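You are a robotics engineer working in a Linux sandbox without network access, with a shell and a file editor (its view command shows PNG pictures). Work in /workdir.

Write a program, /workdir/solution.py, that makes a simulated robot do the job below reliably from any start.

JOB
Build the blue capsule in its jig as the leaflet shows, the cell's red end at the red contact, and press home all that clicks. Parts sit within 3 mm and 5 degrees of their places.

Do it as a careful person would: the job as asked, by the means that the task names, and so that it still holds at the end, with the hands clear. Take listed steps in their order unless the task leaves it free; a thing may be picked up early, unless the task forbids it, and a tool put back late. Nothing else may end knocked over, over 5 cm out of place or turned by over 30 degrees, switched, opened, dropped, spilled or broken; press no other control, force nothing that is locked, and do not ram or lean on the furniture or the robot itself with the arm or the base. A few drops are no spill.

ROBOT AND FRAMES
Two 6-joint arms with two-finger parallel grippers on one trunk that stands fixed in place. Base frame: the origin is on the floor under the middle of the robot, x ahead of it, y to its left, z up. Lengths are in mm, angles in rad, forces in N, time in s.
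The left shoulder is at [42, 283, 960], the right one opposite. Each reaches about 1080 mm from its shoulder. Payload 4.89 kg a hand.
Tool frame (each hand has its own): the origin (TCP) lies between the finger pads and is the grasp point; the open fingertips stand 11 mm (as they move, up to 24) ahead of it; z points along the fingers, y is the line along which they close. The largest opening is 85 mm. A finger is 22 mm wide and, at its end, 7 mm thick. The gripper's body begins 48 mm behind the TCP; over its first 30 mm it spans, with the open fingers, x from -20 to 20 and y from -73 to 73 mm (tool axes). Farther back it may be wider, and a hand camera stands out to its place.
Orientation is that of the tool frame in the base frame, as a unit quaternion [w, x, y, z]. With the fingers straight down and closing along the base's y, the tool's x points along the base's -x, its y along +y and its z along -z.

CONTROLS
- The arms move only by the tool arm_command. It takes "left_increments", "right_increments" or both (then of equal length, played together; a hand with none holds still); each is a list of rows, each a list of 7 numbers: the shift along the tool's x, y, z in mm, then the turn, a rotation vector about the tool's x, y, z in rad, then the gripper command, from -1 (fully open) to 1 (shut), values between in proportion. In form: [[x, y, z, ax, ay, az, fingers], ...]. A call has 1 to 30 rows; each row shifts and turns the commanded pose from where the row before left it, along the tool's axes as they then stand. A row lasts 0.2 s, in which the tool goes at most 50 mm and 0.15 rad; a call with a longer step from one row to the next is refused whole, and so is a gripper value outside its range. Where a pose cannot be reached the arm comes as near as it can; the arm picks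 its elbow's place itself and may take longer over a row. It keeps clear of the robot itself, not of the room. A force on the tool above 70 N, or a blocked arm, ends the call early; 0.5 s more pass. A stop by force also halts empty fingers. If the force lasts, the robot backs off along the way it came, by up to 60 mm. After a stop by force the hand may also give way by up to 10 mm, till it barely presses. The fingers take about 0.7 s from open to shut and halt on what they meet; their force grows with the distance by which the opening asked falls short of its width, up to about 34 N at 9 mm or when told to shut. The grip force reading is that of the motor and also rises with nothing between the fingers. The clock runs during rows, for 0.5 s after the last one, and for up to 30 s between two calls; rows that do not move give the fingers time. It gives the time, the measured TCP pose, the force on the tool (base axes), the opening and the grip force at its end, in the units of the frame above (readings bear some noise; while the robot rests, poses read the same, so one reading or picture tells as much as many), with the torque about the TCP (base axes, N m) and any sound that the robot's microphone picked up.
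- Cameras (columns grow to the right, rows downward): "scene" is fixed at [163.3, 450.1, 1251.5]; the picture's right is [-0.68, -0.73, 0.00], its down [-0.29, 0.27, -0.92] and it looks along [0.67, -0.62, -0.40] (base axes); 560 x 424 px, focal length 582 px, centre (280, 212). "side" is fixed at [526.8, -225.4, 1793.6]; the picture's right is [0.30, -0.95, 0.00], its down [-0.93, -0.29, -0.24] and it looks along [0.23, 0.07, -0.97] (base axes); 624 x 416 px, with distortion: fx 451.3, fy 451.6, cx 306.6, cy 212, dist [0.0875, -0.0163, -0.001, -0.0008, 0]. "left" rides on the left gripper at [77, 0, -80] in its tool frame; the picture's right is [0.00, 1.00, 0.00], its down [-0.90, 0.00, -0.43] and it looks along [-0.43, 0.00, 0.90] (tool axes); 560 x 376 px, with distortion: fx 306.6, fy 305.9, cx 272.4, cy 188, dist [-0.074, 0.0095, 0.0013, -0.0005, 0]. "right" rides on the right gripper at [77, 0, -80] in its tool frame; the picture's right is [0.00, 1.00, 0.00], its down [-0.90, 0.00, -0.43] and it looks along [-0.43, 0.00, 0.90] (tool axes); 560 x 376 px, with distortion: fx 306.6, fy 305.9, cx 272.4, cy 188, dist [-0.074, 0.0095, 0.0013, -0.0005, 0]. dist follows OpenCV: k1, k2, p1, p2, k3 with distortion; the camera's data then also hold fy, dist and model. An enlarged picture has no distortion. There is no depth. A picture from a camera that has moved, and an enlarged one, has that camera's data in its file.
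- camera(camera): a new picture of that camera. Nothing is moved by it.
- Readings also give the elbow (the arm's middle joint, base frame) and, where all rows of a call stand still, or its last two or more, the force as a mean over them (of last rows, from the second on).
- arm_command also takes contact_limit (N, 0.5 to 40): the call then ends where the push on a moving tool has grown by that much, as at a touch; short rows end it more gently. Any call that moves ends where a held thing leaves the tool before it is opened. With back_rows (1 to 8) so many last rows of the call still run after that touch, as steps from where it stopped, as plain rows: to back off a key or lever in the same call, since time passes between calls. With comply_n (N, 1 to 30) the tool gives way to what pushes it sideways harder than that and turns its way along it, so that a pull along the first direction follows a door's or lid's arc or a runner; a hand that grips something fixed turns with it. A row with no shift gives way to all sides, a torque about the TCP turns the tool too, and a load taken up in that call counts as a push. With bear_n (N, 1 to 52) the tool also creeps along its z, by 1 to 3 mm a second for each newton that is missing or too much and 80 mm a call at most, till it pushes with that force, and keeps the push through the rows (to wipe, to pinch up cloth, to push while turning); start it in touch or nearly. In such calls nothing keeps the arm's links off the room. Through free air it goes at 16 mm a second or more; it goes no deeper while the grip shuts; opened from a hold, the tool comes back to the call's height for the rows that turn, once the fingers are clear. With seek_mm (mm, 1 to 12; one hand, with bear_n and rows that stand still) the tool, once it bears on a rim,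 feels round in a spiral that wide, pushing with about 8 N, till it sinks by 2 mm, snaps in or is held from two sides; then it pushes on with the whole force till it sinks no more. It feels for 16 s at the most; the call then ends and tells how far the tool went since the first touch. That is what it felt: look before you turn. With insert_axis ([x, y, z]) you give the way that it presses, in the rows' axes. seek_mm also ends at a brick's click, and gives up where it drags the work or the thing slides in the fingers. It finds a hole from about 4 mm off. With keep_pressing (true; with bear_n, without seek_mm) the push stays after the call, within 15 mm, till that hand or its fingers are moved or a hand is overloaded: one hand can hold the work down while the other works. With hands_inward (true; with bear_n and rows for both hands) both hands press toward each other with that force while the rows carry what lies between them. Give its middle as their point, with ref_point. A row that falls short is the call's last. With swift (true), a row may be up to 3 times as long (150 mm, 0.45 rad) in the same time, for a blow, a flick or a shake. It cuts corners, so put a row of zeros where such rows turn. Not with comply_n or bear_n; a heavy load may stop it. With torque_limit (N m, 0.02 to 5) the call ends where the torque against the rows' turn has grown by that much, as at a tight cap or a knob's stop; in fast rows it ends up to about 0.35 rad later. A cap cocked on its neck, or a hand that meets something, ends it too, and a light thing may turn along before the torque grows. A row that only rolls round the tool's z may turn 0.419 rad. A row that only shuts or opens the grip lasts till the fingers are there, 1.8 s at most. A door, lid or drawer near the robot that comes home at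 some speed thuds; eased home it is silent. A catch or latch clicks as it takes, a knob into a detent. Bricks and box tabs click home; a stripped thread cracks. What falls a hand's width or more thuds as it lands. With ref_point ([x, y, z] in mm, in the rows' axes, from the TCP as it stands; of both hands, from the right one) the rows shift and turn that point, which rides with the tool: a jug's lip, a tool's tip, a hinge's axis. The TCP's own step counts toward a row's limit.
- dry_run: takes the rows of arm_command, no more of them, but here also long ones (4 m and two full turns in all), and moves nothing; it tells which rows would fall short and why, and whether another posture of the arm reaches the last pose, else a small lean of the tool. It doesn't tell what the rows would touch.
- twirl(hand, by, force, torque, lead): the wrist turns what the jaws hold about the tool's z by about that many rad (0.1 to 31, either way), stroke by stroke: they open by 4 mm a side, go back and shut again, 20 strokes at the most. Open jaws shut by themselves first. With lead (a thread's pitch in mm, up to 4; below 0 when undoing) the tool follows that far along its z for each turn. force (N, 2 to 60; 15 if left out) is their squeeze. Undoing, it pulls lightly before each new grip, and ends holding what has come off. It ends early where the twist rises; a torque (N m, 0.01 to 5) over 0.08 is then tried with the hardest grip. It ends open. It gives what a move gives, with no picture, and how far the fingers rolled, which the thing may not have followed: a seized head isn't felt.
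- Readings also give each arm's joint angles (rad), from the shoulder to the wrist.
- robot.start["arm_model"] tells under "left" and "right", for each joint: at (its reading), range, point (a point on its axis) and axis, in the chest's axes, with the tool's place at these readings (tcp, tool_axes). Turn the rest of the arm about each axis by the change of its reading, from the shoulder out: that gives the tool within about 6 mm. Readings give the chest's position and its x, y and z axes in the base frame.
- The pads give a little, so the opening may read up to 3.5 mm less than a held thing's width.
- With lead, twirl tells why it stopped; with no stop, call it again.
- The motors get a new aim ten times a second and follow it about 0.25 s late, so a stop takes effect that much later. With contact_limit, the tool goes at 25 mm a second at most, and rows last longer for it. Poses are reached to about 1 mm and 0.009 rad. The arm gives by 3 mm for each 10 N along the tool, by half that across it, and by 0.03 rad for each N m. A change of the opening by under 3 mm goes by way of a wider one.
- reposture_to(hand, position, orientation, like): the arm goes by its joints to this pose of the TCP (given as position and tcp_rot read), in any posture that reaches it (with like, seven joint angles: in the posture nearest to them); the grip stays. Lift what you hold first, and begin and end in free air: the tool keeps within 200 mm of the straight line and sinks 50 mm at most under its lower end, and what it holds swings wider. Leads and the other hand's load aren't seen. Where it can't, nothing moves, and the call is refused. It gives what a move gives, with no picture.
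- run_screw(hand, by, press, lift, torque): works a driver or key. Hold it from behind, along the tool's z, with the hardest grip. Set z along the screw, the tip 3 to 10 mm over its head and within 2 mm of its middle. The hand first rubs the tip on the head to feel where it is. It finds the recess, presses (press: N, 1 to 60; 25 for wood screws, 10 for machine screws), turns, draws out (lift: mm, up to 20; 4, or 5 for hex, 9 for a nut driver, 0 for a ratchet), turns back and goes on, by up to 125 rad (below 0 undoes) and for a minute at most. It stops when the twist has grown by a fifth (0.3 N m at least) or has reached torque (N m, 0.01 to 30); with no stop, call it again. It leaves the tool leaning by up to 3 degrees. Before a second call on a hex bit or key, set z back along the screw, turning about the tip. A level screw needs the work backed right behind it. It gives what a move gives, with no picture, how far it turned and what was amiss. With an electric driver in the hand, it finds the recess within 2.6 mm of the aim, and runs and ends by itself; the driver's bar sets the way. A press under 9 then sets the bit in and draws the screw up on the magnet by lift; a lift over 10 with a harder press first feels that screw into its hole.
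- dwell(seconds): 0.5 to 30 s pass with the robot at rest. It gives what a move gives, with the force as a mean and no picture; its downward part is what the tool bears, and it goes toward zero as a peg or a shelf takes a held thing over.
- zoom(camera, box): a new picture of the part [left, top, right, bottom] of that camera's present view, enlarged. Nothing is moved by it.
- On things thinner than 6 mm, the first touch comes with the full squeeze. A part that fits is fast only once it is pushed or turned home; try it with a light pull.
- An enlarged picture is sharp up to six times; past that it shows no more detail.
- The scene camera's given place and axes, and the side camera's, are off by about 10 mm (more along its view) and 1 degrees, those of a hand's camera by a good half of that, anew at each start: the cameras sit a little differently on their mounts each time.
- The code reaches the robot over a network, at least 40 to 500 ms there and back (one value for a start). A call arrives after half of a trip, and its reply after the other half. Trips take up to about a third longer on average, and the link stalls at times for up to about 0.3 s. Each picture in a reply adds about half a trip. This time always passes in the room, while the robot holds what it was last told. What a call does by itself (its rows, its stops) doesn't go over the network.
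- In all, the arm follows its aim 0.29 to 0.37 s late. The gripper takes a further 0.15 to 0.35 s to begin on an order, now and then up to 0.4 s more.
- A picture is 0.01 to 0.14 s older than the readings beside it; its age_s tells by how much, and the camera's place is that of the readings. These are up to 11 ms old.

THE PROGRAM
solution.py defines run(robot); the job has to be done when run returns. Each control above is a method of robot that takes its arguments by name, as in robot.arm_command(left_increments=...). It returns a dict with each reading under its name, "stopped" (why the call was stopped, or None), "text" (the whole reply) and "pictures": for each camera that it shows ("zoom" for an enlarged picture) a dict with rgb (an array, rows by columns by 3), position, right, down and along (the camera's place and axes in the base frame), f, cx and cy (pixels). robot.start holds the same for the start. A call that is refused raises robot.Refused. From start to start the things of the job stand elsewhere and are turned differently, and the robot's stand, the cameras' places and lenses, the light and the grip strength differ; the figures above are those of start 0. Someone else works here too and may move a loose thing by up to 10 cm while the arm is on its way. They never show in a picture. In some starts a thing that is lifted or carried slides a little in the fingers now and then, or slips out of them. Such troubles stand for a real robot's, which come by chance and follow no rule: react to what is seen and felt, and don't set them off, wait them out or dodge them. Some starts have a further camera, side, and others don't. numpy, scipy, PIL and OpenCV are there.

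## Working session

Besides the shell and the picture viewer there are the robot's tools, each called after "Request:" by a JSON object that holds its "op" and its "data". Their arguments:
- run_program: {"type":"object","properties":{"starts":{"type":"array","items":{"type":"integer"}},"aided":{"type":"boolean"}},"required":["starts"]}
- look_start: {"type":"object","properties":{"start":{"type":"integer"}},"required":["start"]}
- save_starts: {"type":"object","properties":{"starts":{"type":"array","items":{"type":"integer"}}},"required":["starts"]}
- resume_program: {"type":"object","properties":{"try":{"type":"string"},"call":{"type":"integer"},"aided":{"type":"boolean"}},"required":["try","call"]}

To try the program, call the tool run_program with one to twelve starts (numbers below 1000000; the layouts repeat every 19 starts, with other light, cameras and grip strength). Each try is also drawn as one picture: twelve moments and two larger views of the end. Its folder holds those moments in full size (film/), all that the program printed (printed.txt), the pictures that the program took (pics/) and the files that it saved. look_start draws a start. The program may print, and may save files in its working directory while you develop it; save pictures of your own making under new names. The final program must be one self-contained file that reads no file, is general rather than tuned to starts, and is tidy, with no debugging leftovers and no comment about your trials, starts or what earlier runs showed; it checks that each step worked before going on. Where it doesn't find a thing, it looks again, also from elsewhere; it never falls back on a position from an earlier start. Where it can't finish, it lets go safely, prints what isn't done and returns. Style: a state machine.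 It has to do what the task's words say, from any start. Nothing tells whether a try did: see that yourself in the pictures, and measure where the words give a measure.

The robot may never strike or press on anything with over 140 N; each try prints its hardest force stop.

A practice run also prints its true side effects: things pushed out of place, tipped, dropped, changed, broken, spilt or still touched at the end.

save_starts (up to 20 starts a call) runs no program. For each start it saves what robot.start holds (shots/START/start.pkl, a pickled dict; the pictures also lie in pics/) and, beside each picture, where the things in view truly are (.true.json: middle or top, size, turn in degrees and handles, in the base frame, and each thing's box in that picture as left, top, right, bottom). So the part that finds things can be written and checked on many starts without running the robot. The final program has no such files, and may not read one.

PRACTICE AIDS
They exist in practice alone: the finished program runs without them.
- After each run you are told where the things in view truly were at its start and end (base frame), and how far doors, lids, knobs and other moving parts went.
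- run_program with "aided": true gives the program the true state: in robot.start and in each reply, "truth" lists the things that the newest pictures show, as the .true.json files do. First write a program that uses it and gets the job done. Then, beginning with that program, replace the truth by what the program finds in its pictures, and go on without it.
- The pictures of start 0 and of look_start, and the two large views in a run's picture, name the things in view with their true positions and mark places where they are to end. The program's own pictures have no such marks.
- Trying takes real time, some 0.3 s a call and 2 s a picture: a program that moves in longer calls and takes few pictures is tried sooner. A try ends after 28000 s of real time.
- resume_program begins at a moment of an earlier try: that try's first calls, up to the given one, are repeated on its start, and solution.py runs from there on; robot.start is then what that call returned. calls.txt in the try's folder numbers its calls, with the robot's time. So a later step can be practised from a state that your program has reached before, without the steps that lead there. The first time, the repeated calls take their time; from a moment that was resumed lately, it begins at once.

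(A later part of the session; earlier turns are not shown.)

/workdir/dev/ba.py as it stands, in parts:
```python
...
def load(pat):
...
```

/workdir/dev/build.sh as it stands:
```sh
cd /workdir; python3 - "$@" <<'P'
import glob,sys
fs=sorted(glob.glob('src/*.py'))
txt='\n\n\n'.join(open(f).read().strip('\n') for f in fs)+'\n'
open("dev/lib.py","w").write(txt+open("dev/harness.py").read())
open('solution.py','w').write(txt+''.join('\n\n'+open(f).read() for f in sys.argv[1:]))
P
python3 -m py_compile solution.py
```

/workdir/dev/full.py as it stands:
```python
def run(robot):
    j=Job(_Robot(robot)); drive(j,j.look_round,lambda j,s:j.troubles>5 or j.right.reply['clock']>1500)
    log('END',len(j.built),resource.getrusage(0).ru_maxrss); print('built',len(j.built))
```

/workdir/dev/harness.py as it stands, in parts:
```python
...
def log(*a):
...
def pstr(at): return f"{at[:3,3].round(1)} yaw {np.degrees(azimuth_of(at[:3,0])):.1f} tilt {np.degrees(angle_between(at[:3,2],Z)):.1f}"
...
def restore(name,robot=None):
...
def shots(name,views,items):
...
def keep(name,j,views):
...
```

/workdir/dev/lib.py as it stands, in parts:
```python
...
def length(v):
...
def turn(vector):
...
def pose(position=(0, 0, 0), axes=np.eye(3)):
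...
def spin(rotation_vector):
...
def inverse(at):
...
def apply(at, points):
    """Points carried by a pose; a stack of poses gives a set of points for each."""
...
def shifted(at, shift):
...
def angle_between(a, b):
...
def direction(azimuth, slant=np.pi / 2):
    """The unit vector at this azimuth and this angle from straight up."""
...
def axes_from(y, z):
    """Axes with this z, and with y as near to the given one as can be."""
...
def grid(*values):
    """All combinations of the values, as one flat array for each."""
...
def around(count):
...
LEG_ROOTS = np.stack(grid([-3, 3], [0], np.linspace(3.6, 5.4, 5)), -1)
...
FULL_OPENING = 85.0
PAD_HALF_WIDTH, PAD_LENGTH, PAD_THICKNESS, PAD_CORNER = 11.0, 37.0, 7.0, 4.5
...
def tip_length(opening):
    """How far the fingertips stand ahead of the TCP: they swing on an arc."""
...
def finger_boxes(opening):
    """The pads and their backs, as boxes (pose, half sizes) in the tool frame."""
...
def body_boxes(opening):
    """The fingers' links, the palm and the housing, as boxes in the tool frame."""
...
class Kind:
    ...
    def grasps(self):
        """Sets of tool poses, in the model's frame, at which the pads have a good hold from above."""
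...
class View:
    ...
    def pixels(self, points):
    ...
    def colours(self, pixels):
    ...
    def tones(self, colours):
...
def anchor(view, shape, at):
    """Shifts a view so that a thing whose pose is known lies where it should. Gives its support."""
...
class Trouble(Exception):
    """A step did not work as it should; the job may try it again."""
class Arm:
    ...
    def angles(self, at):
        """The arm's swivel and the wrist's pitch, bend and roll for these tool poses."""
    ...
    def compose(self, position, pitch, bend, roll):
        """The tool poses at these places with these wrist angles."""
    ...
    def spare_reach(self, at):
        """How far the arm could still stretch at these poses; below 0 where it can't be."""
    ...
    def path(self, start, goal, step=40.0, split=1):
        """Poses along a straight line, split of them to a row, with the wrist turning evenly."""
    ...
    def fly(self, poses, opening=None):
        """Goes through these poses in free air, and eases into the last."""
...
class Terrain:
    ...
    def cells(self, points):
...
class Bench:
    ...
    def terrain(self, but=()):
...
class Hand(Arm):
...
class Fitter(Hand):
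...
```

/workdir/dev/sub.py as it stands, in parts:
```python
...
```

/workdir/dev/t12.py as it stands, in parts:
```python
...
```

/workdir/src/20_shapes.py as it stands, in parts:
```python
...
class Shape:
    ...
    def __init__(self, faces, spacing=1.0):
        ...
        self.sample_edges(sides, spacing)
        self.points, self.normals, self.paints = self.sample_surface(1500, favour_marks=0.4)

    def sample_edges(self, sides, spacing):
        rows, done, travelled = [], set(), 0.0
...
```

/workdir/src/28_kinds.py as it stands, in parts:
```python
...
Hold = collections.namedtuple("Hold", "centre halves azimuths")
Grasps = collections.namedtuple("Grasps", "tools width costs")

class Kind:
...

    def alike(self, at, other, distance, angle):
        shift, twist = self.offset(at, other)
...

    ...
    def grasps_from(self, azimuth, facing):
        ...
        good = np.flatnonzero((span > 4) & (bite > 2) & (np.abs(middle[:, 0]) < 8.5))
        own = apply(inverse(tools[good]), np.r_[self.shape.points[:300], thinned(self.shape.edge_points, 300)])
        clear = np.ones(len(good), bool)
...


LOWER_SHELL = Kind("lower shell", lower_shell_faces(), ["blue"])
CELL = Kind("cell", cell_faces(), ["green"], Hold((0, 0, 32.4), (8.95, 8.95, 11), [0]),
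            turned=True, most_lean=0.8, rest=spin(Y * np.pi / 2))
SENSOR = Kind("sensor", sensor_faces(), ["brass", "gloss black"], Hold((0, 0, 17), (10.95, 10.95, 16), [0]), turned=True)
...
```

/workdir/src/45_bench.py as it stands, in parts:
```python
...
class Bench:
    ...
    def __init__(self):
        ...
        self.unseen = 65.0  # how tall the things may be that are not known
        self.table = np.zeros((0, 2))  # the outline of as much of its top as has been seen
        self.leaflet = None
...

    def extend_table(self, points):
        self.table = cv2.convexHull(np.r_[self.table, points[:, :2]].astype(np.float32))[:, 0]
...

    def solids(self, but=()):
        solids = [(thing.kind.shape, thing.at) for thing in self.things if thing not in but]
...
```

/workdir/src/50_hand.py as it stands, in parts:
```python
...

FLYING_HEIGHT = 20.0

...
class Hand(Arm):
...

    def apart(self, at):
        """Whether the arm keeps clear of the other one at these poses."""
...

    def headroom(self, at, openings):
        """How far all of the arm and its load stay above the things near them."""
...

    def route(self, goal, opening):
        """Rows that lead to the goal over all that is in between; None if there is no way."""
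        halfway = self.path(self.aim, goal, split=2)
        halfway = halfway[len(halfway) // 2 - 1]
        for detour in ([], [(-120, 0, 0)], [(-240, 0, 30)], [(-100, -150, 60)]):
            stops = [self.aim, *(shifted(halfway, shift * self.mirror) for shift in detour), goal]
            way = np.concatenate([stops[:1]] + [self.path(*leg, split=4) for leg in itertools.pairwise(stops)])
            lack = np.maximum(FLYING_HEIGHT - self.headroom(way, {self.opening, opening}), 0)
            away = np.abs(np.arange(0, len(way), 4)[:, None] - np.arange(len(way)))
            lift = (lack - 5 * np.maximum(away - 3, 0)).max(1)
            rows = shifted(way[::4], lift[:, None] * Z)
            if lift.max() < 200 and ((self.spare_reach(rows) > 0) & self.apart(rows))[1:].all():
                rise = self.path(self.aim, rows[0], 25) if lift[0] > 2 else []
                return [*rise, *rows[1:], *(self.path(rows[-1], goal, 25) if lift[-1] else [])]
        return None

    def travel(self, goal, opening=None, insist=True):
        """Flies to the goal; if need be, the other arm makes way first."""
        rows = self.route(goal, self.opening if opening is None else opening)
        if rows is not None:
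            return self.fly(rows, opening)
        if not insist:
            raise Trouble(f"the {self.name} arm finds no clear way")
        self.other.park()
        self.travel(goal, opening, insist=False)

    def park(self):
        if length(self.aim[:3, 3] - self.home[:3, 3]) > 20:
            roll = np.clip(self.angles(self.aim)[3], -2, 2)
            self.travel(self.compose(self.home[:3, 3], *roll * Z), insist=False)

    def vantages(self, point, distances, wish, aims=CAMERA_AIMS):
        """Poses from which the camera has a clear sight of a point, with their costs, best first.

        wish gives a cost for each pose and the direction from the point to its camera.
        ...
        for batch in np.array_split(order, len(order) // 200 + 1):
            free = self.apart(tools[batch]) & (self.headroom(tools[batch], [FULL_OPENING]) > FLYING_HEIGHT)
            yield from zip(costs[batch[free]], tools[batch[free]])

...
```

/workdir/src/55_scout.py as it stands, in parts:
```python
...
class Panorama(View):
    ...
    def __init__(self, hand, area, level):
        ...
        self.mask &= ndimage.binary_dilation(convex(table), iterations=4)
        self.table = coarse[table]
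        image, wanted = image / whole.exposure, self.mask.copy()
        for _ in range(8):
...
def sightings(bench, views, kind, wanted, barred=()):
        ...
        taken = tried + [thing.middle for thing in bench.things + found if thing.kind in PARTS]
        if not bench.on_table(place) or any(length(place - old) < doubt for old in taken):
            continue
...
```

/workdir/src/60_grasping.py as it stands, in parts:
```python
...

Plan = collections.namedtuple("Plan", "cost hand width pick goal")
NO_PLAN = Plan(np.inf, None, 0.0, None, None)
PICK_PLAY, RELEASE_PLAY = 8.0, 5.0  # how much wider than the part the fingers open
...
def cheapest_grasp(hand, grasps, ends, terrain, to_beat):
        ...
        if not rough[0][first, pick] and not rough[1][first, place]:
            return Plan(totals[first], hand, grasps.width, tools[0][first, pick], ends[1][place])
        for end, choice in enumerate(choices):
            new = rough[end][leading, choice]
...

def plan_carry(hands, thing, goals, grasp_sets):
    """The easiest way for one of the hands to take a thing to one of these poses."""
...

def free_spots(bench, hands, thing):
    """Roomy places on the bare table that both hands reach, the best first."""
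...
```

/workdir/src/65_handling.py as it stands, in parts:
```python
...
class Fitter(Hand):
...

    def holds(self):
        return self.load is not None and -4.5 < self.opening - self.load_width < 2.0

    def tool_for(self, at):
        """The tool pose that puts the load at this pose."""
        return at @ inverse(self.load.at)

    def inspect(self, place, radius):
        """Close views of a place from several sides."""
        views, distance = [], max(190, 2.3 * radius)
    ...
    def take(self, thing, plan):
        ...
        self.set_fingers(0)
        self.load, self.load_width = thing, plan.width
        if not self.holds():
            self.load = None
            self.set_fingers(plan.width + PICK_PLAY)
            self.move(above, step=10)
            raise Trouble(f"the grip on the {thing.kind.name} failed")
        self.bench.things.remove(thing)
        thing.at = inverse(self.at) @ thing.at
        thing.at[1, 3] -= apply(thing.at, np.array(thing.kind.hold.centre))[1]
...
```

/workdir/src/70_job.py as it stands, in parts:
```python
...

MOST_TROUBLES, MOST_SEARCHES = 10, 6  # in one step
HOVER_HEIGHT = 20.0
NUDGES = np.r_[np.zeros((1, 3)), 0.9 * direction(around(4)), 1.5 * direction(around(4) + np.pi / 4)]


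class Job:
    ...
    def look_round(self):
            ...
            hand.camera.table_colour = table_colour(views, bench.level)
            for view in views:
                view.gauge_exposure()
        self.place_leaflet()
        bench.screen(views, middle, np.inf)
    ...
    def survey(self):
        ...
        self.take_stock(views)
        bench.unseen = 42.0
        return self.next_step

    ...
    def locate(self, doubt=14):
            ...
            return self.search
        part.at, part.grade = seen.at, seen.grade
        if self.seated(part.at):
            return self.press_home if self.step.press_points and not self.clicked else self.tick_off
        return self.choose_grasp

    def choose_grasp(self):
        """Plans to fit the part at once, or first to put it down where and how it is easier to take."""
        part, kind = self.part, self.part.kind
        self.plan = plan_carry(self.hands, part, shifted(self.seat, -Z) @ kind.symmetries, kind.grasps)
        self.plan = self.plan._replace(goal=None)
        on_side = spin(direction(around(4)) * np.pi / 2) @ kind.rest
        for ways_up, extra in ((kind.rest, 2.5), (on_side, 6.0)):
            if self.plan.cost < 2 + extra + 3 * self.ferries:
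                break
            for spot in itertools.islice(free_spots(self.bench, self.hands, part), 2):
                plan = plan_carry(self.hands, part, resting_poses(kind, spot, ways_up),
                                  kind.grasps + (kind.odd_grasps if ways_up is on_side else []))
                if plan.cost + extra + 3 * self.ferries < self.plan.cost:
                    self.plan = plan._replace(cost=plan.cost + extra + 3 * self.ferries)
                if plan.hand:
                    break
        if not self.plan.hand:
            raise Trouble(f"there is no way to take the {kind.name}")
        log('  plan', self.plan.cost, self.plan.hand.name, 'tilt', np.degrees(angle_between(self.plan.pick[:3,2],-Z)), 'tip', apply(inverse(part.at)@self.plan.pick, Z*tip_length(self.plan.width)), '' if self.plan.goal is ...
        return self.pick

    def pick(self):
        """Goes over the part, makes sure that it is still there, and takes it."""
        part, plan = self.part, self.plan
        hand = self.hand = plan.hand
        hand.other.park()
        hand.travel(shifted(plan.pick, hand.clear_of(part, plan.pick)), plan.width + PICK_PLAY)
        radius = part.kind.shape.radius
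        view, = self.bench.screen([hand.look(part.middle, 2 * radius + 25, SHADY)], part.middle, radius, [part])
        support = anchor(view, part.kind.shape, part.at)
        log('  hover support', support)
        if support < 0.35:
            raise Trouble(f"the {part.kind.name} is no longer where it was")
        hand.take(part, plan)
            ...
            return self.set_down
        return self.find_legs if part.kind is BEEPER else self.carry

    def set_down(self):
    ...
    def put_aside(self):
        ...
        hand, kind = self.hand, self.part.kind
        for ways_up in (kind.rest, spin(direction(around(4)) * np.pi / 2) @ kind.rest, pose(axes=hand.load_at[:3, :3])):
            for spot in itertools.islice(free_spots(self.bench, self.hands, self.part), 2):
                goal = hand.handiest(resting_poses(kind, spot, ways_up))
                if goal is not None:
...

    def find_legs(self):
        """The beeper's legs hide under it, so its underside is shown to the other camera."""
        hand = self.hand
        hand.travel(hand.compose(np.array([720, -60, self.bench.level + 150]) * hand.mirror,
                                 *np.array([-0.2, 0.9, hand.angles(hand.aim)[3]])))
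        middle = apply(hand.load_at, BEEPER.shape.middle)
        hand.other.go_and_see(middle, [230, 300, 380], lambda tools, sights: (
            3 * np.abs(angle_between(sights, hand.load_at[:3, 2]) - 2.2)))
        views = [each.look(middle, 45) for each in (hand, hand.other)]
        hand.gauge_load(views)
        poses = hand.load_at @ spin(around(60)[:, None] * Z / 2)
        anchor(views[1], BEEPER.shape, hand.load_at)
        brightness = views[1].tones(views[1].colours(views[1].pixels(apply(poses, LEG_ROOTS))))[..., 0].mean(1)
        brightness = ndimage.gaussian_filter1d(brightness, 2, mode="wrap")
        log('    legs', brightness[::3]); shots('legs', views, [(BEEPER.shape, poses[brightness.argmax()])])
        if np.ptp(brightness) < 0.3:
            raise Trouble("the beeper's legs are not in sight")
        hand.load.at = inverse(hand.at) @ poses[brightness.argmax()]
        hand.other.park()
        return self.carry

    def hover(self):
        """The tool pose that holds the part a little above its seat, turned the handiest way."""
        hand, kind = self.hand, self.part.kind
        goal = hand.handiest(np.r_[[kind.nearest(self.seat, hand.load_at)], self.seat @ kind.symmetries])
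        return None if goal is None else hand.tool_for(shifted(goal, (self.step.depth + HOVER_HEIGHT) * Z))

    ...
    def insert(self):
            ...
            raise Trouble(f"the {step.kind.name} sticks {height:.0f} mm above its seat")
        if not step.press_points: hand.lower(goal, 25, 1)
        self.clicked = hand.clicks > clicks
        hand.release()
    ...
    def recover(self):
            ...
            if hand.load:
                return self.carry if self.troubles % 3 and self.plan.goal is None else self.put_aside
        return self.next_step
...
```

```bash
cd /workdir && export OMP_NUM_THREADS=1; cat > dev/e1.py <<'E'
from sub import *
# --- arms apart / parking
sub('src/50_hand.py','FLYING_HEIGHT = 20.0','FLYING_HEIGHT, ARMS_APART = 20.0, 115.0')
between('src/50_hand.py','    def apart(self, at):','    def headroom','''    def gap(self, at):
        """How near the balls of the two arms come, centre to centre, at these poses."""
        return cKDTree(self.other.bulk(self.other.at)).query(self.bulk(at))[0].min(-1)

''')
between('src/50_hand.py','    def route(self','    def vantages','''    def route(self, goal, opening):
        """Rows that lead to the goal over all that is in between; None if there is no way."""
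        halfway = self.path(self.aim, goal, split=2)
        halfway = halfway[len(halfway) // 2 - 1]
        detours = [shifted(at, shift * self.mirror) for at in (halfway, self.aim)
                   for shift in ((-120, 0, 0), (-240, 0, 30), (-100, -150, 60))]
        least_gap, step = min(ARMS_APART, self.gap(self.aim)) - 8, 25 if self.load else 40
        for stops in [[self.aim, goal]] + [[self.aim, detour, goal] for detour in detours]:
            way = np.concatenate([stops[:1]] + [self.path(*leg, step, 4) for leg in itertools.pairwise(stops)])
            lack = np.maximum(FLYING_HEIGHT - self.headroom(way, {self.opening, opening}), 0)
            away = np.abs(np.arange(0, len(way), 4)[:, None] - np.arange(len(way)))
            lift = (lack - 5 * np.maximum(away - 3, 0)).max(1)
            rows = shifted(way[::4], lift[:, None] * Z)
            if lift.max() < 200 and ((self.spare_reach(rows) > 0) & (self.gap(rows) > least_gap))[1:].all():
                rise = self.path(self.aim, rows[0], 20) if lift[0] > 2 else []
                return [*rise, *rows[1:], *(self.path(rows[-1], goal, 20) if lift[-1] else [])]
        return None

    def travel(self, goal, opening=None, insist=True):
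        """Flies to the goal; if need be, the other arm makes way first."""
        rows = self.route(goal, self.opening if opening is None else opening)
        if rows is not None:
            return self.fly(rows, opening)
        if not insist:
            raise Trouble(f"the {self.name} arm finds no clear way")
        self.other.park(insist=False)
        self.travel(goal, opening, insist=False)

    def park(self, insist=True):
        if length(self.aim[:3, 3] - self.home[:3, 3]) > 20:
            roll = np.clip(self.angles(self.aim)[3], -2, 2)
            self.travel(self.compose(self.home[:3, 3], *roll * Z), insist=insist)

''')
sub('src/50_hand.py','''            free = self.apart(tools[batch]) & (self.headroom(tools[batch], [FULL_OPENING]) > FLYING_HEIGHT)
''','''            free = ((self.gap(tools[batch]) > ARMS_APART + 10)
                    & (self.headroom(tools[batch], [FULL_OPENING]) > FLYING_HEIGHT))
''')
# --- table outline from the things that stand on it
sub('src/45_bench.py',"# the outline of as much of its top as has been seen","# an outline round all that has been seen to stand on it")
between('src/45_bench.py','    def extend_table','    def solids','''    def extend_table(self):
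        corners = [apply(thing.at, thing.kind.shape.corners)[:, :2] for thing in self.things if thing.grade > 0.6]
        self.table = cv2.convexHull(np.concatenate([self.table] + corners, dtype=np.float32))[:, 0]

''')
sub('src/55_scout.py','''        self.table = coarse[table]
''','')
sub('src/55_scout.py','if not bench.on_table(place) or any(','if any(')
sub('src/70_job.py','''        for view in views:
            bench.extend_table(view.table)
''','')
sub('src/70_job.py','''        bench.unseen = 42.0
''','''        bench.extend_table()
        bench.unseen = 42.0
''')
# --- goal of a plan
sub('src/60_grasping.py','''            return Plan(totals[first], hand, grasps.width, tools[0][first, pick], ends[1][place])''','''            return Plan(totals[first], hand, grasps.width, tools[0][first, pick],
                        ends[1][place] @ inverse(ends[0][pick]) @ ends[0][0])''')
sub('src/70_job.py','''        if not step.press_points: hand.lower(goal, 25, 1)
''','')
E
python3 dev/e1.py && bash dev/build.sh dev/harness.py dev/full.py && python3 dev/t12.py | grep -o -e '^runs.*' -e 'True$' -e 'False$'; grep -n -e 'located' -e plan -e TROUBLE runs/019_start11/log.txt | cut -c1-150 | head -50; grep STATE runs/019_start11/log.txt | grep choose | cut -c1-40 | tr '\n' ' '
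```

```text
runs/019_start2/s0490.pkl recover
False
True
runs/019_start2/s0443.pkl recover
False
True
runs/019_start2/s0499.pkl recover
False
True
7:[101]   located cell [710.1  43.5 749. ] yaw 44.9 tilt 89.9 0.81 moved [ 0.06  0.08 -0.16]
9:[101]   plan 2.70 right tilt 0.48 tip [-0.    7.67 32.4 ] 
26:[126]   located sensor [876.2 339.4 740.1] yaw 12.3 tilt 0.1 0.83 moved [-0.42 -3.12  0.18]
28:[126]   plan 2.55 left tilt 11.17 tip [-0.75  0.2  20.92] 
71:[170]   located drying cartridge [731.7  19.1 746.9] yaw -91.1 tilt 89.9 0.81 moved [-0.76 -0.33 -1.03]
73:[170] TROUBLE there is no way to take the drying cartridge
77:[178]   located drying cartridge [695.8  20.4 747.1] yaw -91.4 tilt 90.1 0.87 moved [0.04 0.26 0.12]
79:[178]   plan 8.04 left tilt 4.10 tip [-3.86  1.04 18.  ] FERRY [636.6  73.1 747.1] yaw 25.3 tilt 90.0
84:[183] TROUBLE the left arm finds no clear way
91:[196]   located drying cartridge [601.4  80.7 746.8] yaw -90.8 tilt 89.8 0.91 moved [-0.08  0.43  0.21]
93:[196]   plan 11.03 left tilt 3.29 tip [ 3.86  1.04 18.  ] FERRY [636.6  73.1 747.1] yaw 25.3 tilt 90.0
98:[201] TROUBLE the left arm finds no clear way
105:[214]   located drying cartridge [601.5  78.2 747.3] yaw -90.1 tilt 89.8 0.92 moved [-0.39 -2.13  0.69]
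107:[214]   plan 14.08 left tilt 6.91 tip [ 2.83  2.83 18.  ] FERRY [636.6  73.1 747.1] yaw 25.3 tilt 90.0
112:[219] TROUBLE the left arm finds no clear way
119:[232]   located drying cartridge [601.1  79.  747.3] yaw -90.0 tilt 90.0 0.90 moved [-0.01 -1.29  0.26]
121:[232]   plan 16.74 left tilt 56.24 tip [-3.3  -0.89 17.72] FERRY [620.  80. 740.] yaw -22.5 tilt 0.0
129:[247]   located drying cartridge [621.8  79.5 776.1] yaw 7.6 tilt 180.0 0.79 moved [ 1.48 -0.87 -0.42]
131:[247]   plan 2.62 right tilt 0.02 tip [ 0.  0. 22.] 
149:[272]   located rubber buffer [663.4 332.3 776. ] yaw 21.5 tilt 180.0 0.90 moved [-0.21  0.39 -1.07]
151:[272]   plan 3.20 left tilt 0.04 tip [-0.   -0.   10.33] 
175:[301]   located rubber buffer [933.8 252.5 758.1] yaw -23.9 tilt 0.0 0.92 moved [ 0.05 -0.01 -0.28]
177:[301]   plan 4.03 left tilt 11.25 tip [ 1.4   0.37 26.1 ] 
205:[334]   located logger board [ 717.4 -148.2  744.5] yaw -52.0 tilt 6.5 0.71 moved [-0.23 -0.13 -0.28]
207:[334]   plan 2.63 right tilt 4.77 tip [-23.08   0.     7.5 ] 
225:[358]   located beeper module [ 640.8 -252.7  740. ] yaw -15.0 tilt 0.1 0.92 moved [-0.6  -0.03  0.23]
227:[358]   plan 3.84 right tilt 0.11 tip [-0.   0.   8.9] 
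277:[408] TROUBLE the beeper module does not enter its guides
322:[451] TROUBLE the beeper module does not enter its guides
371:[497] TROUBLE the beeper module does not enter its guides
378:[511]   located beeper module [610.   70.1 740. ] yaw 25.9 tilt 0.2 0.91 moved [-0.27  0.01  0.02]
380:[511]   plan 3.83 right tilt 0.22 tip [0.  0.  8.9] 
401:[539]   located radio module [842.1  94.7 747.5] yaw 144.1 tilt 89.8 0.72 moved [-0.21 -0.6  -0.43]
403:[539] TROUBLE there is no way to take the radio module
407:[547]   located radio module [842.1  94.7 747.6] yaw 144.0 tilt 90.1 0.72 moved [-0.02  0.    0.05]
409:[547] TROUBLE there is no way to take the radio module
413:[555]   located radio module [842.   94.7 747.6] yaw 144.0 tilt 90.4 0.68 moved [-0.1   0.02 -0.03]
415:[555] TROUBLE there is no way to take the radio module
419:[563]   located radio module [841.9  94.6 747.7] yaw 144.1 tilt 90.0 0.71 moved [-0.08 -0.07  0.12]
421:[563] TROUBLE there is no way to take the radio module
425:[571]   located radio module [841.9  94.8 747.6] yaw 144.0 tilt 90.1 0.72 moved [ 0.04  0.12 -0.07]
427:[571] TROUBLE there is no way to take the radio module
431:[579]   located radio module [842.   94.5 747.5] yaw 144.1 tilt 90.1 0.72 moved [ 0.07 -0.22 -0.09]
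433:[579] TROUBLE there is no way to take the radio module
[101] STATE choose_grasp 0 cpu 21 clock  [126] STATE choose_grasp 1 cpu 23 clock  [170] STATE choose_grasp 2 cpu 29 clock  [178] STATE choose_grasp 2 cpu 32 clock  [196] STATE choose_grasp 2 cpu 33 clock  [214] STATE choose_grasp 2 cpu 35 clock  [232] STATE choose_grasp 2 cpu 37 clock  [247] STATE choose_grasp 2 cpu 38 clock  [272] STATE choose_grasp 3 cpu 40 clock  [301] STATE choose_grasp 4 cpu 42 clock  [334] STATE choose_grasp 5 cpu 44 clock  [358] STATE choose_grasp 6 cpu 48 clock  [511] STATE choose_grasp 6 cpu 53 clock  [539] STATE choose_grasp 7 cpu 55 clock  [547] STATE choose_grasp 7 cpu 63 clock  [555] STATE choose_grasp 7 cpu 68 clock  [563] STATE choose_grasp 7 cpu 72 clock  [571] STATE choose_grasp 7 cpu 76 clock  [579] STATE choose_grasp 7 cpu 80 clock  
```

```bash
cd /workdir && export OMP_NUM_THREADS=1; grep -c "ARMS_APART" src/50_hand.py; python3 dev/mont.py 1,0.7 runs/019_start11/v0539_loc.jpg runs/019_start11/v0170_loc.jpg
```

```text
3
```

View /workdir/dev/m.png

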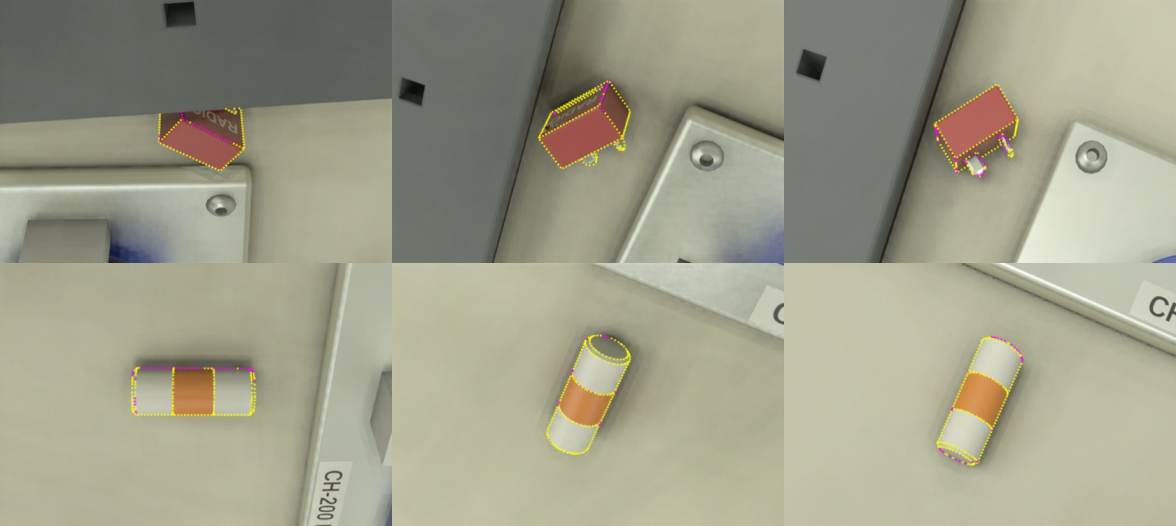

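```bash
cd /workdir && export OMP_NUM_THREADS=1; cat > dev/e2.py <<'E'
from sub import *
# --- kinds: own-clearance test shared by exact and rough grasps
between('src/28_kinds.py','''        own = apply(inverse(tools[good])''','''

LOWER_SHELL =''','''        good = good[self.clears(tools[good], 2 * half_y + 4)]
        return Grasps(tools[good], 2 * half_y, costs[good])

    def clears(self, tools, opening):
        """Whether the gripper, at these poses in the model's frame, keeps off the thing."""
        own = apply(inverse(tools), self.shape.probes)
        return ~np.any([(np.abs(apply(inverse(at), own)) < np.add(halves, 1)).all(-1).any(-1)
                        for at, halves in finger_boxes(opening) + body_boxes(opening)], 0)

    def rough_grasps(self, at):
        """Grips from above across a thing as it lies. It may turn in them, so they only serve to move it."""
        yaw, lean, slope, side, depth = grid(around(24), [0, -0.35, 0.35, -0.7, 0.7], [0, -0.25, 0.25],
                                             np.linspace(-0.5, 0.5, 5), [-1, 2, 5])
        tools = (inverse(at) @ pose(apply(at, np.array(self.hold.centre)), turn(yaw[:, None] * Z))
                 @ pose(side[:, None] * self.shape.radius * X) @ spin(lean[:, None] * Y) @ spin(slope[:, None] * X)
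                 @ pose(axes=axes_from(Y, -Z)) @ pose(depth[:, None] * Z))
        x, y, z = apply(inverse(tools), self.shape.probes).transpose(2, 0, 1)
        passed = (np.abs(x) < PAD_HALF_WIDTH + 1 + 15 * np.abs(lean[:, None])) & (z < 1)
        low, high = np.where(passed, y, 0).min(1), np.where(passed, y, 0).max(1)
        bite = np.minimum(PAD_HALF_WIDTH - np.abs(x), -z).max(1)
        widths = np.where(bite > 5, 3 * np.ceil((high - low) / 3), np.inf)
        costs = 1.5 * np.abs(side) + 0.3 * (5 - depth) + 3 * np.abs(slope) + 3 * np.log(widths / widths.min())
        for width in np.unique(widths[widths < FULL_OPENING - PICK_PLAY]):
            same = np.flatnonzero(widths == width)
            centred = tools[same] @ pose((low + high)[same, None] / 2 * Y - tip_length(width) * Z)
            clear = self.clears(centred, width + 4)
            yield Grasps(centred[clear], float(width), costs[same[clear]], slack=width - 3)
''')
sub('src/28_kinds.py','''Grasps = collections.namedtuple("Grasps", "tools width costs")''','''# The slack is how much less than the width the opening may read once the fingers hold the thing.
Grasps = collections.namedtuple("Grasps", "tools width costs slack", defaults=[4.5])''')
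sub('src/20_shapes.py','''favour_marks=0.4)
''','''favour_marks=0.4)
        self.probes = np.r_[self.points[:300], thinned(self.edge_points, 300)]
''')
# --- plans
sub('src/60_grasping.py','"cost hand width pick goal")','"cost hand width slack pick goal")')
sub('src/60_grasping.py','Plan(np.inf, None, 0.0, None, None)','Plan(np.inf, None, 0.0, 0.0, None, None)')
sub('src/60_grasping.py','hand, grasps.width, tools[0]','hand, grasps.width, grasps.slack, tools[0]')
between('src/60_grasping.py','def plan_carry','def free_spots','''def plan_carry(hands, terrain, starts, goals, grasp_sets):
    """The easiest way for one of the hands to take a thing to one of the goals.

    The starts are the thing's pose and then those that are just like it.
    """
    best = NO_PLAN
    for hand, grasps in itertools.product(hands, grasp_sets):
        if len(grasps.tools):
            plan = cheapest_grasp(hand, grasps, (starts, goals), terrain, best.cost)
            best = plan if plan.hand else best
    return best


''')
between('src/70_job.py','    def choose_grasp','    def pick','''    def choose_grasp(self):
        """Plans to fit the part at once, or first to put it down where and how it is easier to take."""
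        part, kind = self.part, self.part.kind
        plan = functools.partial(plan_carry, self.hands, self.bench.terrain(but=[part]))
        starts, seats, spots = part.at @ kind.symmetries, shifted(self.seat, -Z) @ kind.symmetries, self.spots()

        def ferry(starts, ways_up, grasps):
            plans = (plan(starts, resting_poses(kind, spot, ways_up), grasps) for spot in spots)
            return next((each for each in plans if each.hand), NO_PLAN)

        self.plan = plan(starts, seats, kind.grasps)._replace(goal=None)
        at_best = plan(resting_poses(kind, spots[0], kind.rest), seats, kind.grasps)
        if self.plan.cost >= at_best.cost + 2 + 3 * self.ferries:
            upright = ferry(starts, kind.rest, kind.grasps)
            self.plan = upright if upright.cost < self.plan.cost + 1 else self.plan
        if not self.plan.hand and kind.tilt(part.at) > 1:
            self.plan = ferry(starts, ON_SIDE @ kind.rest, kind.grasps + kind.odd_grasps)
        if not self.plan.hand:
            self.plan = ferry(starts[:1], pose(axes=part.at[:3, :3]), list(kind.rough_grasps(part.at)))
        if not self.plan.hand or self.ferries > MOST_FERRIES:
            self.forget_round(part)
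            raise Trouble(f"there is no way to take the {kind.name}")
        log('  plan', self.plan.cost, 'best', at_best.cost, self.plan.hand.name, 'w', self.plan.width, 'tilt', np.degrees(angle_between(self.plan.pick[:3,2],-Z)), 'tip', apply(inverse(part.at)@self.plan.pick, Z*tip_length(self.plan.width)), '' if self.plan.goal is None else 'FERRY '+pstr(self.plan.goal))
        return self.pick

    def spots(self):
        """A few places to put the part down on; others each time."""
        spots = list(itertools.islice(free_spots(self.bench, self.hands, self.part), 3))
        if not spots:
            raise Trouble("there is no free place on the table")
        return np.roll(spots, -(self.ferries // 2), 0)

''')
sub('src/70_job.py','''            self.forget_round(part)
''','''            self.bench.things.remove(part)
''')
sub('src/70_job.py','MOST_TROUBLES, MOST_SEARCHES = 10, 6','MOST_TROUBLES, MOST_SEARCHES, MOST_FERRIES = 10, 8, 8')
sub('src/70_job.py','''HOVER_HEIGHT = 20.0
''','''HOVER_HEIGHT = 20.0
ON_SIDE = spin(direction(around(4)) * np.pi / 2)
''')
sub('src/70_job.py','''spin(direction(around(4)) * np.pi / 2) @ kind.rest, pose''','''ON_SIDE @ kind.rest, pose''')
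sub('src/70_job.py','''            for spot in itertools.islice(free_spots(self.bench, self.hands, self.part), 2):
                goal''','''            for spot in self.spots():
                goal''')
sub('src/28_kinds.py','''    def alike(''','''    def tilt(self, at):
        """By what angle a thing at this pose would have to be tipped to rest the right way up."""
        return angle_between((at @ self.symmetries @ inverse(self.rest))[:, :3, 2], Z).min()

    def alike(''')
# --- take / holds
between('src/65_handling.py','    def holds','    def tool_for','''    def holds(self):
        return self.load is not None and self.opening > max(self.load_width - 5, 2)

    def fly(self, poses, opening=None):
        super().fly(poses, opening)
        if self.load and not self.holds():
            raise Trouble(f"the {self.load.kind.name} slipped out of the fingers")

''')
sub('src/65_handling.py','''        self.load, self.load_width = thing, plan.width
        if not self.holds():
            self.load = None
''','''        if not plan.width - plan.slack < self.opening < plan.width + 2:
''')
sub('src/65_handling.py','''        self.bench.things.remove(thing)
        thing.at = inverse''','''        self.load, self.load_width = thing, min(plan.width, round(self.opening) + 2.0)
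        self.bench.things.remove(thing)
        thing.at = inverse''')
# --- false duplicates
sub('src/70_job.py','''        part.at, part.grade = seen.at, seen.grade
''','''        part.at, part.grade = seen.at, seen.grade
        bench.things = [thing for thing in bench.things if thing is part or thing.kind not in PARTS
                        or thing in self.built or length(thing.middle - part.middle) > 11]
''')
# --- legs from three sides
between('src/70_job.py','    def find_legs','    def hover','''    def find_legs(self):
        """The beeper's legs hide under it, so it is turned round before the other camera."""
        hand, shape = self.hand, BEEPER.shape
        place = np.array([720, -60, self.bench.level + 150]) * hand.mirror
        rolls = np.clip(hand.angles(hand.aim)[3], -1, 1) + np.array([-0.8, 0, 0.8])
        spins, brightness = spin(around(120)[:, None] * Z / 2), []
        for roll in rolls:
            hand.travel(hand.compose(place, *np.array([-0.2, 0.9, roll])))
            middle = apply(hand.load_at, shape.middle)
            if not brightness or not hand.other.faces(middle):
                hand.other.go_and_see(middle, [230, 300, 380], lambda tools, sights: (
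                    3 * np.abs(angle_between(sights, hand.load_at[:3, 2]) - 2.2)))
            views = [each.look(middle, 45) for each in (hand, hand.other)]
            hand.gauge_load(views)
            anchor(views[1], shape, hand.load_at)
            roots = views[1].pixels(apply(hand.load_at @ spins, LEG_ROOTS))
            brightness.append(views[1].tones(views[1].colours(roots))[..., 0].mean(1))
            log('    legs', ndimage.gaussian_filter1d(brightness[-1], 4, mode="wrap").argmax()*1.5, brightness[-1][::6].round(1)); keep('legs', self, views)
        brightness = ndimage.gaussian_filter1d(np.mean(brightness, 0), 4, mode="wrap")
        log('    legs', brightness.argmax()*1.5, np.ptp(brightness)); shots('legs', views, [(BEEPER.shape, hand.load_at @ spins[brightness.argmax()])])
        if np.ptp(brightness) < 0.3:
            raise Trouble("the beeper's legs are not in sight")
        hand.load.at = hand.load.at @ spins[brightness.argmax()]
        return self.carry

''')
sub('src/70_job.py','''        return self.find_legs if part.kind is BEEPER else self.carry
''','''        return self.begin_fitting

    def begin_fitting(self):
        return self.find_legs if self.part.kind is BEEPER else self.carry
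''')
sub('src/70_job.py','return self.carry if self.troubles % 3','return self.begin_fitting if self.troubles % 3')
E
python3 dev/e2.py && bash dev/build.sh dev/harness.py dev/full.py; cat > dev/t13.py <<'E'
from dt import *
lib.log=lambda *a: print(*[f'{x:.2f}' if isinstance(x,float) else x for x in a])
for a in sys.argv[1:]:
    j,s=restore('runs/'+a.replace(':','/s')+'.pkl'); b=j.bench
    if '019' in a: b.table=np.zeros((0,2)); b.extend_table()
    j.ferries=0; t=time.time(); print(a,s,j.part.kind.name,pstr(j.part.at))
    try: j.choose_grasp()
    except Trouble as e: print(e)
    print('    t %.1f'%(time.time()-t), j.spots()[:,:2].tolist())
E
python3 dev/t13.py 019_start11:0539 019_start11:0170 019_start11:0178 019_start5:0376 019_start2:0100 019_start2:0166 019_start15:0366
```

```text
Traceback (most recent call last):
  File "/workdir/dev/t13.py", line 4, in <module>
    j,s=restore('runs/'+a.replace(':','/s')+'.pkl'); b=j.bench
        ~~~~~~~^^^^^^^^^^^^^^^^^^^^^^^^^^^^^^^^^^^^
  File "/workdir/dev/lib.py", line 2223, in restore
    o=U(open(name,'rb')).load(); j=o[0] if isinstance(o,tuple) else o
TypeError: Plan.__new__() missing 1 required positional argument: 'goal'
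```

```bash
cd /workdir && export OMP_NUM_THREADS=1; python3 - <<'E'
import sys; sys.path.insert(0,'dev')
from sub import *
sub('src/60_grasping.py','"cost hand width slack pick goal")','"cost hand width pick goal slack", defaults=[None] * 5)')
sub('src/60_grasping.py','Plan(np.inf, None, 0.0, 0.0, None, None)','Plan(np.inf)')
sub('src/60_grasping.py','hand, grasps.width, grasps.slack, tools[0]','hand, grasps.width, tools[0]')
sub('src/60_grasping.py','@ ends[0][0])','@ ends[0][0], grasps.slack)')
E
bash dev/build.sh dev/harness.py dev/full.py; python3 dev/t13.py 019_start11:0539 019_start11:0170 019_start11:0178 019_start5:0376 019_start2:0100 019_start2:0166 019_start15:0366
```

```text
019_start11:0539 recover radio module [842.11  94.7  747.5 ] yaw 144.06 tilt 89.84
  plan 2.65 best 2.40 left w 24.00 tilt 0.00 tip [-2.041 -4.978  8.095] FERRY [684.3 -47.  747.4] yaw -148.4 tilt 89.8
    t 12.6 [[680.0, -40.0], [690.0, -120.0], [690.0, 40.0]]
019_start11:0170 recover drying cartridge [731.72  19.07 746.89] yaw -91.10 tilt 89.91
  plan 0.01 best 2.62 right w 15.00 tilt 0.00 tip [-4.949 -0.714 17.991] FERRY [696.8 -43.6 747. ] yaw -68.6 tilt 89.9
    t 4.6 [[680.0, -50.0], [680.0, 40.0], [690.0, 120.0]]
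019_start11:0178 pick drying cartridge [695.78  20.39 747.06] yaw -91.36 tilt 90.05
  plan 5.93 best 2.62 right w 14.00 tilt 45.09 tip [ 3.074 -0.824 14.818] FERRY [680. -50. 776.] yaw -60.0 tilt 180.0
    t 0.6 [[680.0, -50.0], [680.0, 40.0], [690.0, 120.0]]
019_start5:0376 recover upper shell [1063.88 -415.45  739.36] yaw -116.06 tilt 0.36
there is no free place on the tableTraceback (most recent call last):
  File "/workdir/dev/t13.py", line 9, in <module>
    print('    t %.1f'%(time.time()-t), j.spots()[:,:2].tolist())
                                        ~~~~~~~^^
  File "/workdir/dev/lib.py", line 1991, in spots
    raise Trouble("there is no free place on the table")
lib.Trouble: there is no free place on the table
```

```bash
cd /workdir && export OMP_NUM_THREADS=1; python3 - <<'E'
import sys; sys.path.insert(0,'dev')
from sub import *
between('src/60_grasping.py','def free_spots',None,'''def resting_places(bench, hands, thing, ways_up, skip=0):
    """Sets of poses for a thing, in these ways up, each on a roomy spot that both hands reach."""
    terrain, shape = bench.terrain(but=[thing]), thing.kind.shape
    bare = np.zeros(terrain.SIZE, np.uint8)
    cv2.fillConvexPoly(bare, (bench.table - terrain.CORNER)[:, ::-1].astype(np.int32), 1)
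    bare[terrain.maps[0] > bench.level + 3] = 0
    room = cv2.distanceTransform(bare, cv2.DIST_L2, 5)
    spots = np.stack(grid(np.arange(600, 1000, 10), np.arange(-500, 500, 10), [bench.level]), -1)
    spare = room.take(terrain.cells(spots)) - min(shape.radius, 40)
    far = np.max([length((spots - hand.base)[:, :2]) for hand in hands], 0)
    costs = np.where(spare > 8, 0.03 * np.maximum(65 - spare, 0) + 0.005 * np.maximum(far - 840, 0) + far / 2000, np.inf)
    poses = (spin(around(16)[:, None] * Z)[:, None] @ ways_up).reshape(-1, 4, 4)
    poses = shifted(poses, -np.c_[apply(poses, shape.middle)[:, :2], apply(poses, shape.corners)[..., 2].min(1)])
    for number in range(skip + 3):
        spot = spots[costs.argmin()]
        fits = room.take(terrain.cells(apply(poses, shape.probes) + spot)).min(1) > 6
        if number >= skip and fits.any():
            yield shifted(poses[fits], spot)
        costs[length(spots - spot) < 70] = np.inf
''')
between('src/70_job.py','''        starts, seats, spots =''','''        if self.plan.cost >=''','''        starts, seats = part.at @ kind.symmetries, shifted(self.seat, -Z) @ kind.symmetries

        def ferry(starts, ways_up, grasps):
            plans = (plan(starts, goals, grasps) for goals in self.resting_places(ways_up))
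            return next((each for each in plans if each.hand), NO_PLAN)

        self.plan = plan(starts, seats, kind.grasps)._replace(goal=None)
        at_best = plan(next(self.resting_places(kind.rest), starts), seats, kind.grasps)
''')
between('src/70_job.py','    def spots(self)','    def pick','''    def resting_places(self, ways_up):
        """Where the part may be put down; elsewhere once that has been done a few times."""
        return resting_places(self.bench, self.hands, self.part, ways_up, skip=self.ferries // 3 % 3)

''')
sub('src/70_job.py','''            for spot in self.spots():
                goal = hand.handiest(resting_poses(kind, spot, ways_up))''','''            for goals in self.resting_places(ways_up):
                goal = hand.handiest(goals)''')
sub('dev/t13.py',", j.spots()[:,:2].tolist())",")")
sub('dev/t13.py',"b.table=np.zeros((0,2)); b.extend_table()","j0,_=restore(sorted(glob.glob('runs/'+a.split(':')[0]+'/s*.pkl'))[3]); j0.bench.table=np.zeros((0,2)); j0.bench.extend_table(); b.table=j0.bench.table")
E
bash dev/build.sh dev/harness.py dev/full.py; python3 dev/t13.py 019_start11:0539 019_start11:0170  019_start5:0376 019_start2:0100 019_start2:0166 019_start15:0366
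```

```text
019_start11:0539 recover radio module [842.11  94.7  747.5 ] yaw 144.06 tilt 89.84
  plan 2.65 best 2.40 left w 24.00 tilt 0.00 tip [-2.041 -4.978  8.095] FERRY [684.3 -57.  747.4] yaw -148.4 tilt 89.8
    t 14.4
019_start11:0170 recover drying cartridge [731.72  19.07 746.89] yaw -91.10 tilt 89.91
  plan 0.01 best 2.62 right w 15.00 tilt 0.00 tip [-4.949 -0.714 17.991] FERRY [696.8 -43.6 747. ] yaw -68.6 tilt 89.9
    t 5.0
019_start5:0376 recover upper shell [1063.88 -415.45  739.36] yaw -116.06 tilt 0.36
  plan 4.94 best inf right w 75.00 tilt 40.11 tip [1.383 2.04  8.778] FERRY [789.9 -90.  739.8] yaw -93.6 tilt 0.4
    t 1.0
019_start2:0100 pick cell [942.88 210.49 748.64] yaw -19.68 tilt 89.93
  plan 6.30 best 4.89 left w 17.90 tilt 11.36 tip [-1.329 -4.961 36.48 ] 
    t 0.5
019_start2:0166 pick drying cartridge [ 922.42 -112.41  746.8 ] yaw 75.72 tilt 89.85
  plan 6.75 best 2.62 right w 14.00 tilt 33.60 tip [-0.354 -0.204 25.489] FERRY [710.    0.  739.7] yaw -52.5 tilt 0.0
    t 0.5
019_start15:0366 recover beeper module [ 724.95 -582.64  739.29] yaw 22.17 tilt 0.11
there is no way to take the beeper module
    t 10.4
```

```bash
cd /workdir && export OMP_NUM_THREADS=1; cat > dev/t14.py <<'E'
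from dt import *
j,s=restore('runs/019_start15/s0366.pkl'); print([(t.kind.name,(t.middle-j.part.middle).round(1),round(t.grade,2)) for t in j.bench.things if length(t.middle-j.part.middle)<90])
j,s=restore('runs/019_start5/s0376.pkl'); b=j.bench
j0,_=restore(sorted(glob.glob('runs/019_start5/s*.pkl'))[3]); j0.bench.table=np.zeros((0,2)); j0.bench.extend_table(); b.table=j0.bench.table
print([(t.kind.name,t.middle.round().tolist(),t in j.built) for t in b.things])
T=b.terrain(but=[j.part]); k=j.part.kind; seats=shifted(j.seat,-Z)@k.symmetries
for g in j.resting_places(k.rest):
    print(len(g),g[0][:3,3].round(),plan_carry(j.hands,T,g,seats,k.grasps).cost)
G=k.grasps[0]
for h in j.hands: print(np.sort(stance_costs(h,(seats[None]@G.tools[:,None]).reshape(-1,4,4),(57.5,62.5),T))[:5])
im=np.clip((b.terrain().maps[0]-b.level)*5,0,255).astype('u1'); im=cv2.cvtColor(im,cv2.COLOR_GRAY2BGR); cv2.polylines(im,[(b.table-T.CORNER)[:,::-1].astype('i4')],True,(0,0,255),2)
mont([im[::-1,::-1].copy()],1,scale=.45)
E
python3 dev/t14.py
```

```text
[('push pin', array([-0.2, -0.1,  9.9]), np.float64(0.74)), ('beeper module', array([0., 0., 0.]), np.float64(0.9))]
[('lower shell', [907.0, -195.0, 771.0], False), ('jig', [907.0, -195.0, 752.0], False), ('kitting block', [909.0, 76.0, 749.0], False), ('kitting block', [828.0, -423.0, 749.0], False), ('upper shell', [1064.0, -415.0, 752.0], False), ('push pin', [969.0, -376.0, 752.0], False), ('push pin', [780.0, -219.0, 753.0], False), ('rubber bung', [773.0, -275.0, 748.0], False), ('cell', [907.0, -171.0, 763.0], True), ('sensor', [907.0, -224.0, 767.0], True), ('drying cartridge', [907.0, -247.0, 768.0], True), ('rubber buffer', [907.0, -121.0, 768.0], True), ('rubber buffer', [907.0, -269.0, 768.0], True), ('logger board', [908.0, -171.0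, 782.0], True), ('beeper module', [910.0, -197.0, 785.0], True), ('radio module', [908.0, -173.0, 785.0], True)]
[0.166 0.167 0.168 0.168 0.169]
[inf inf inf inf inf]
```

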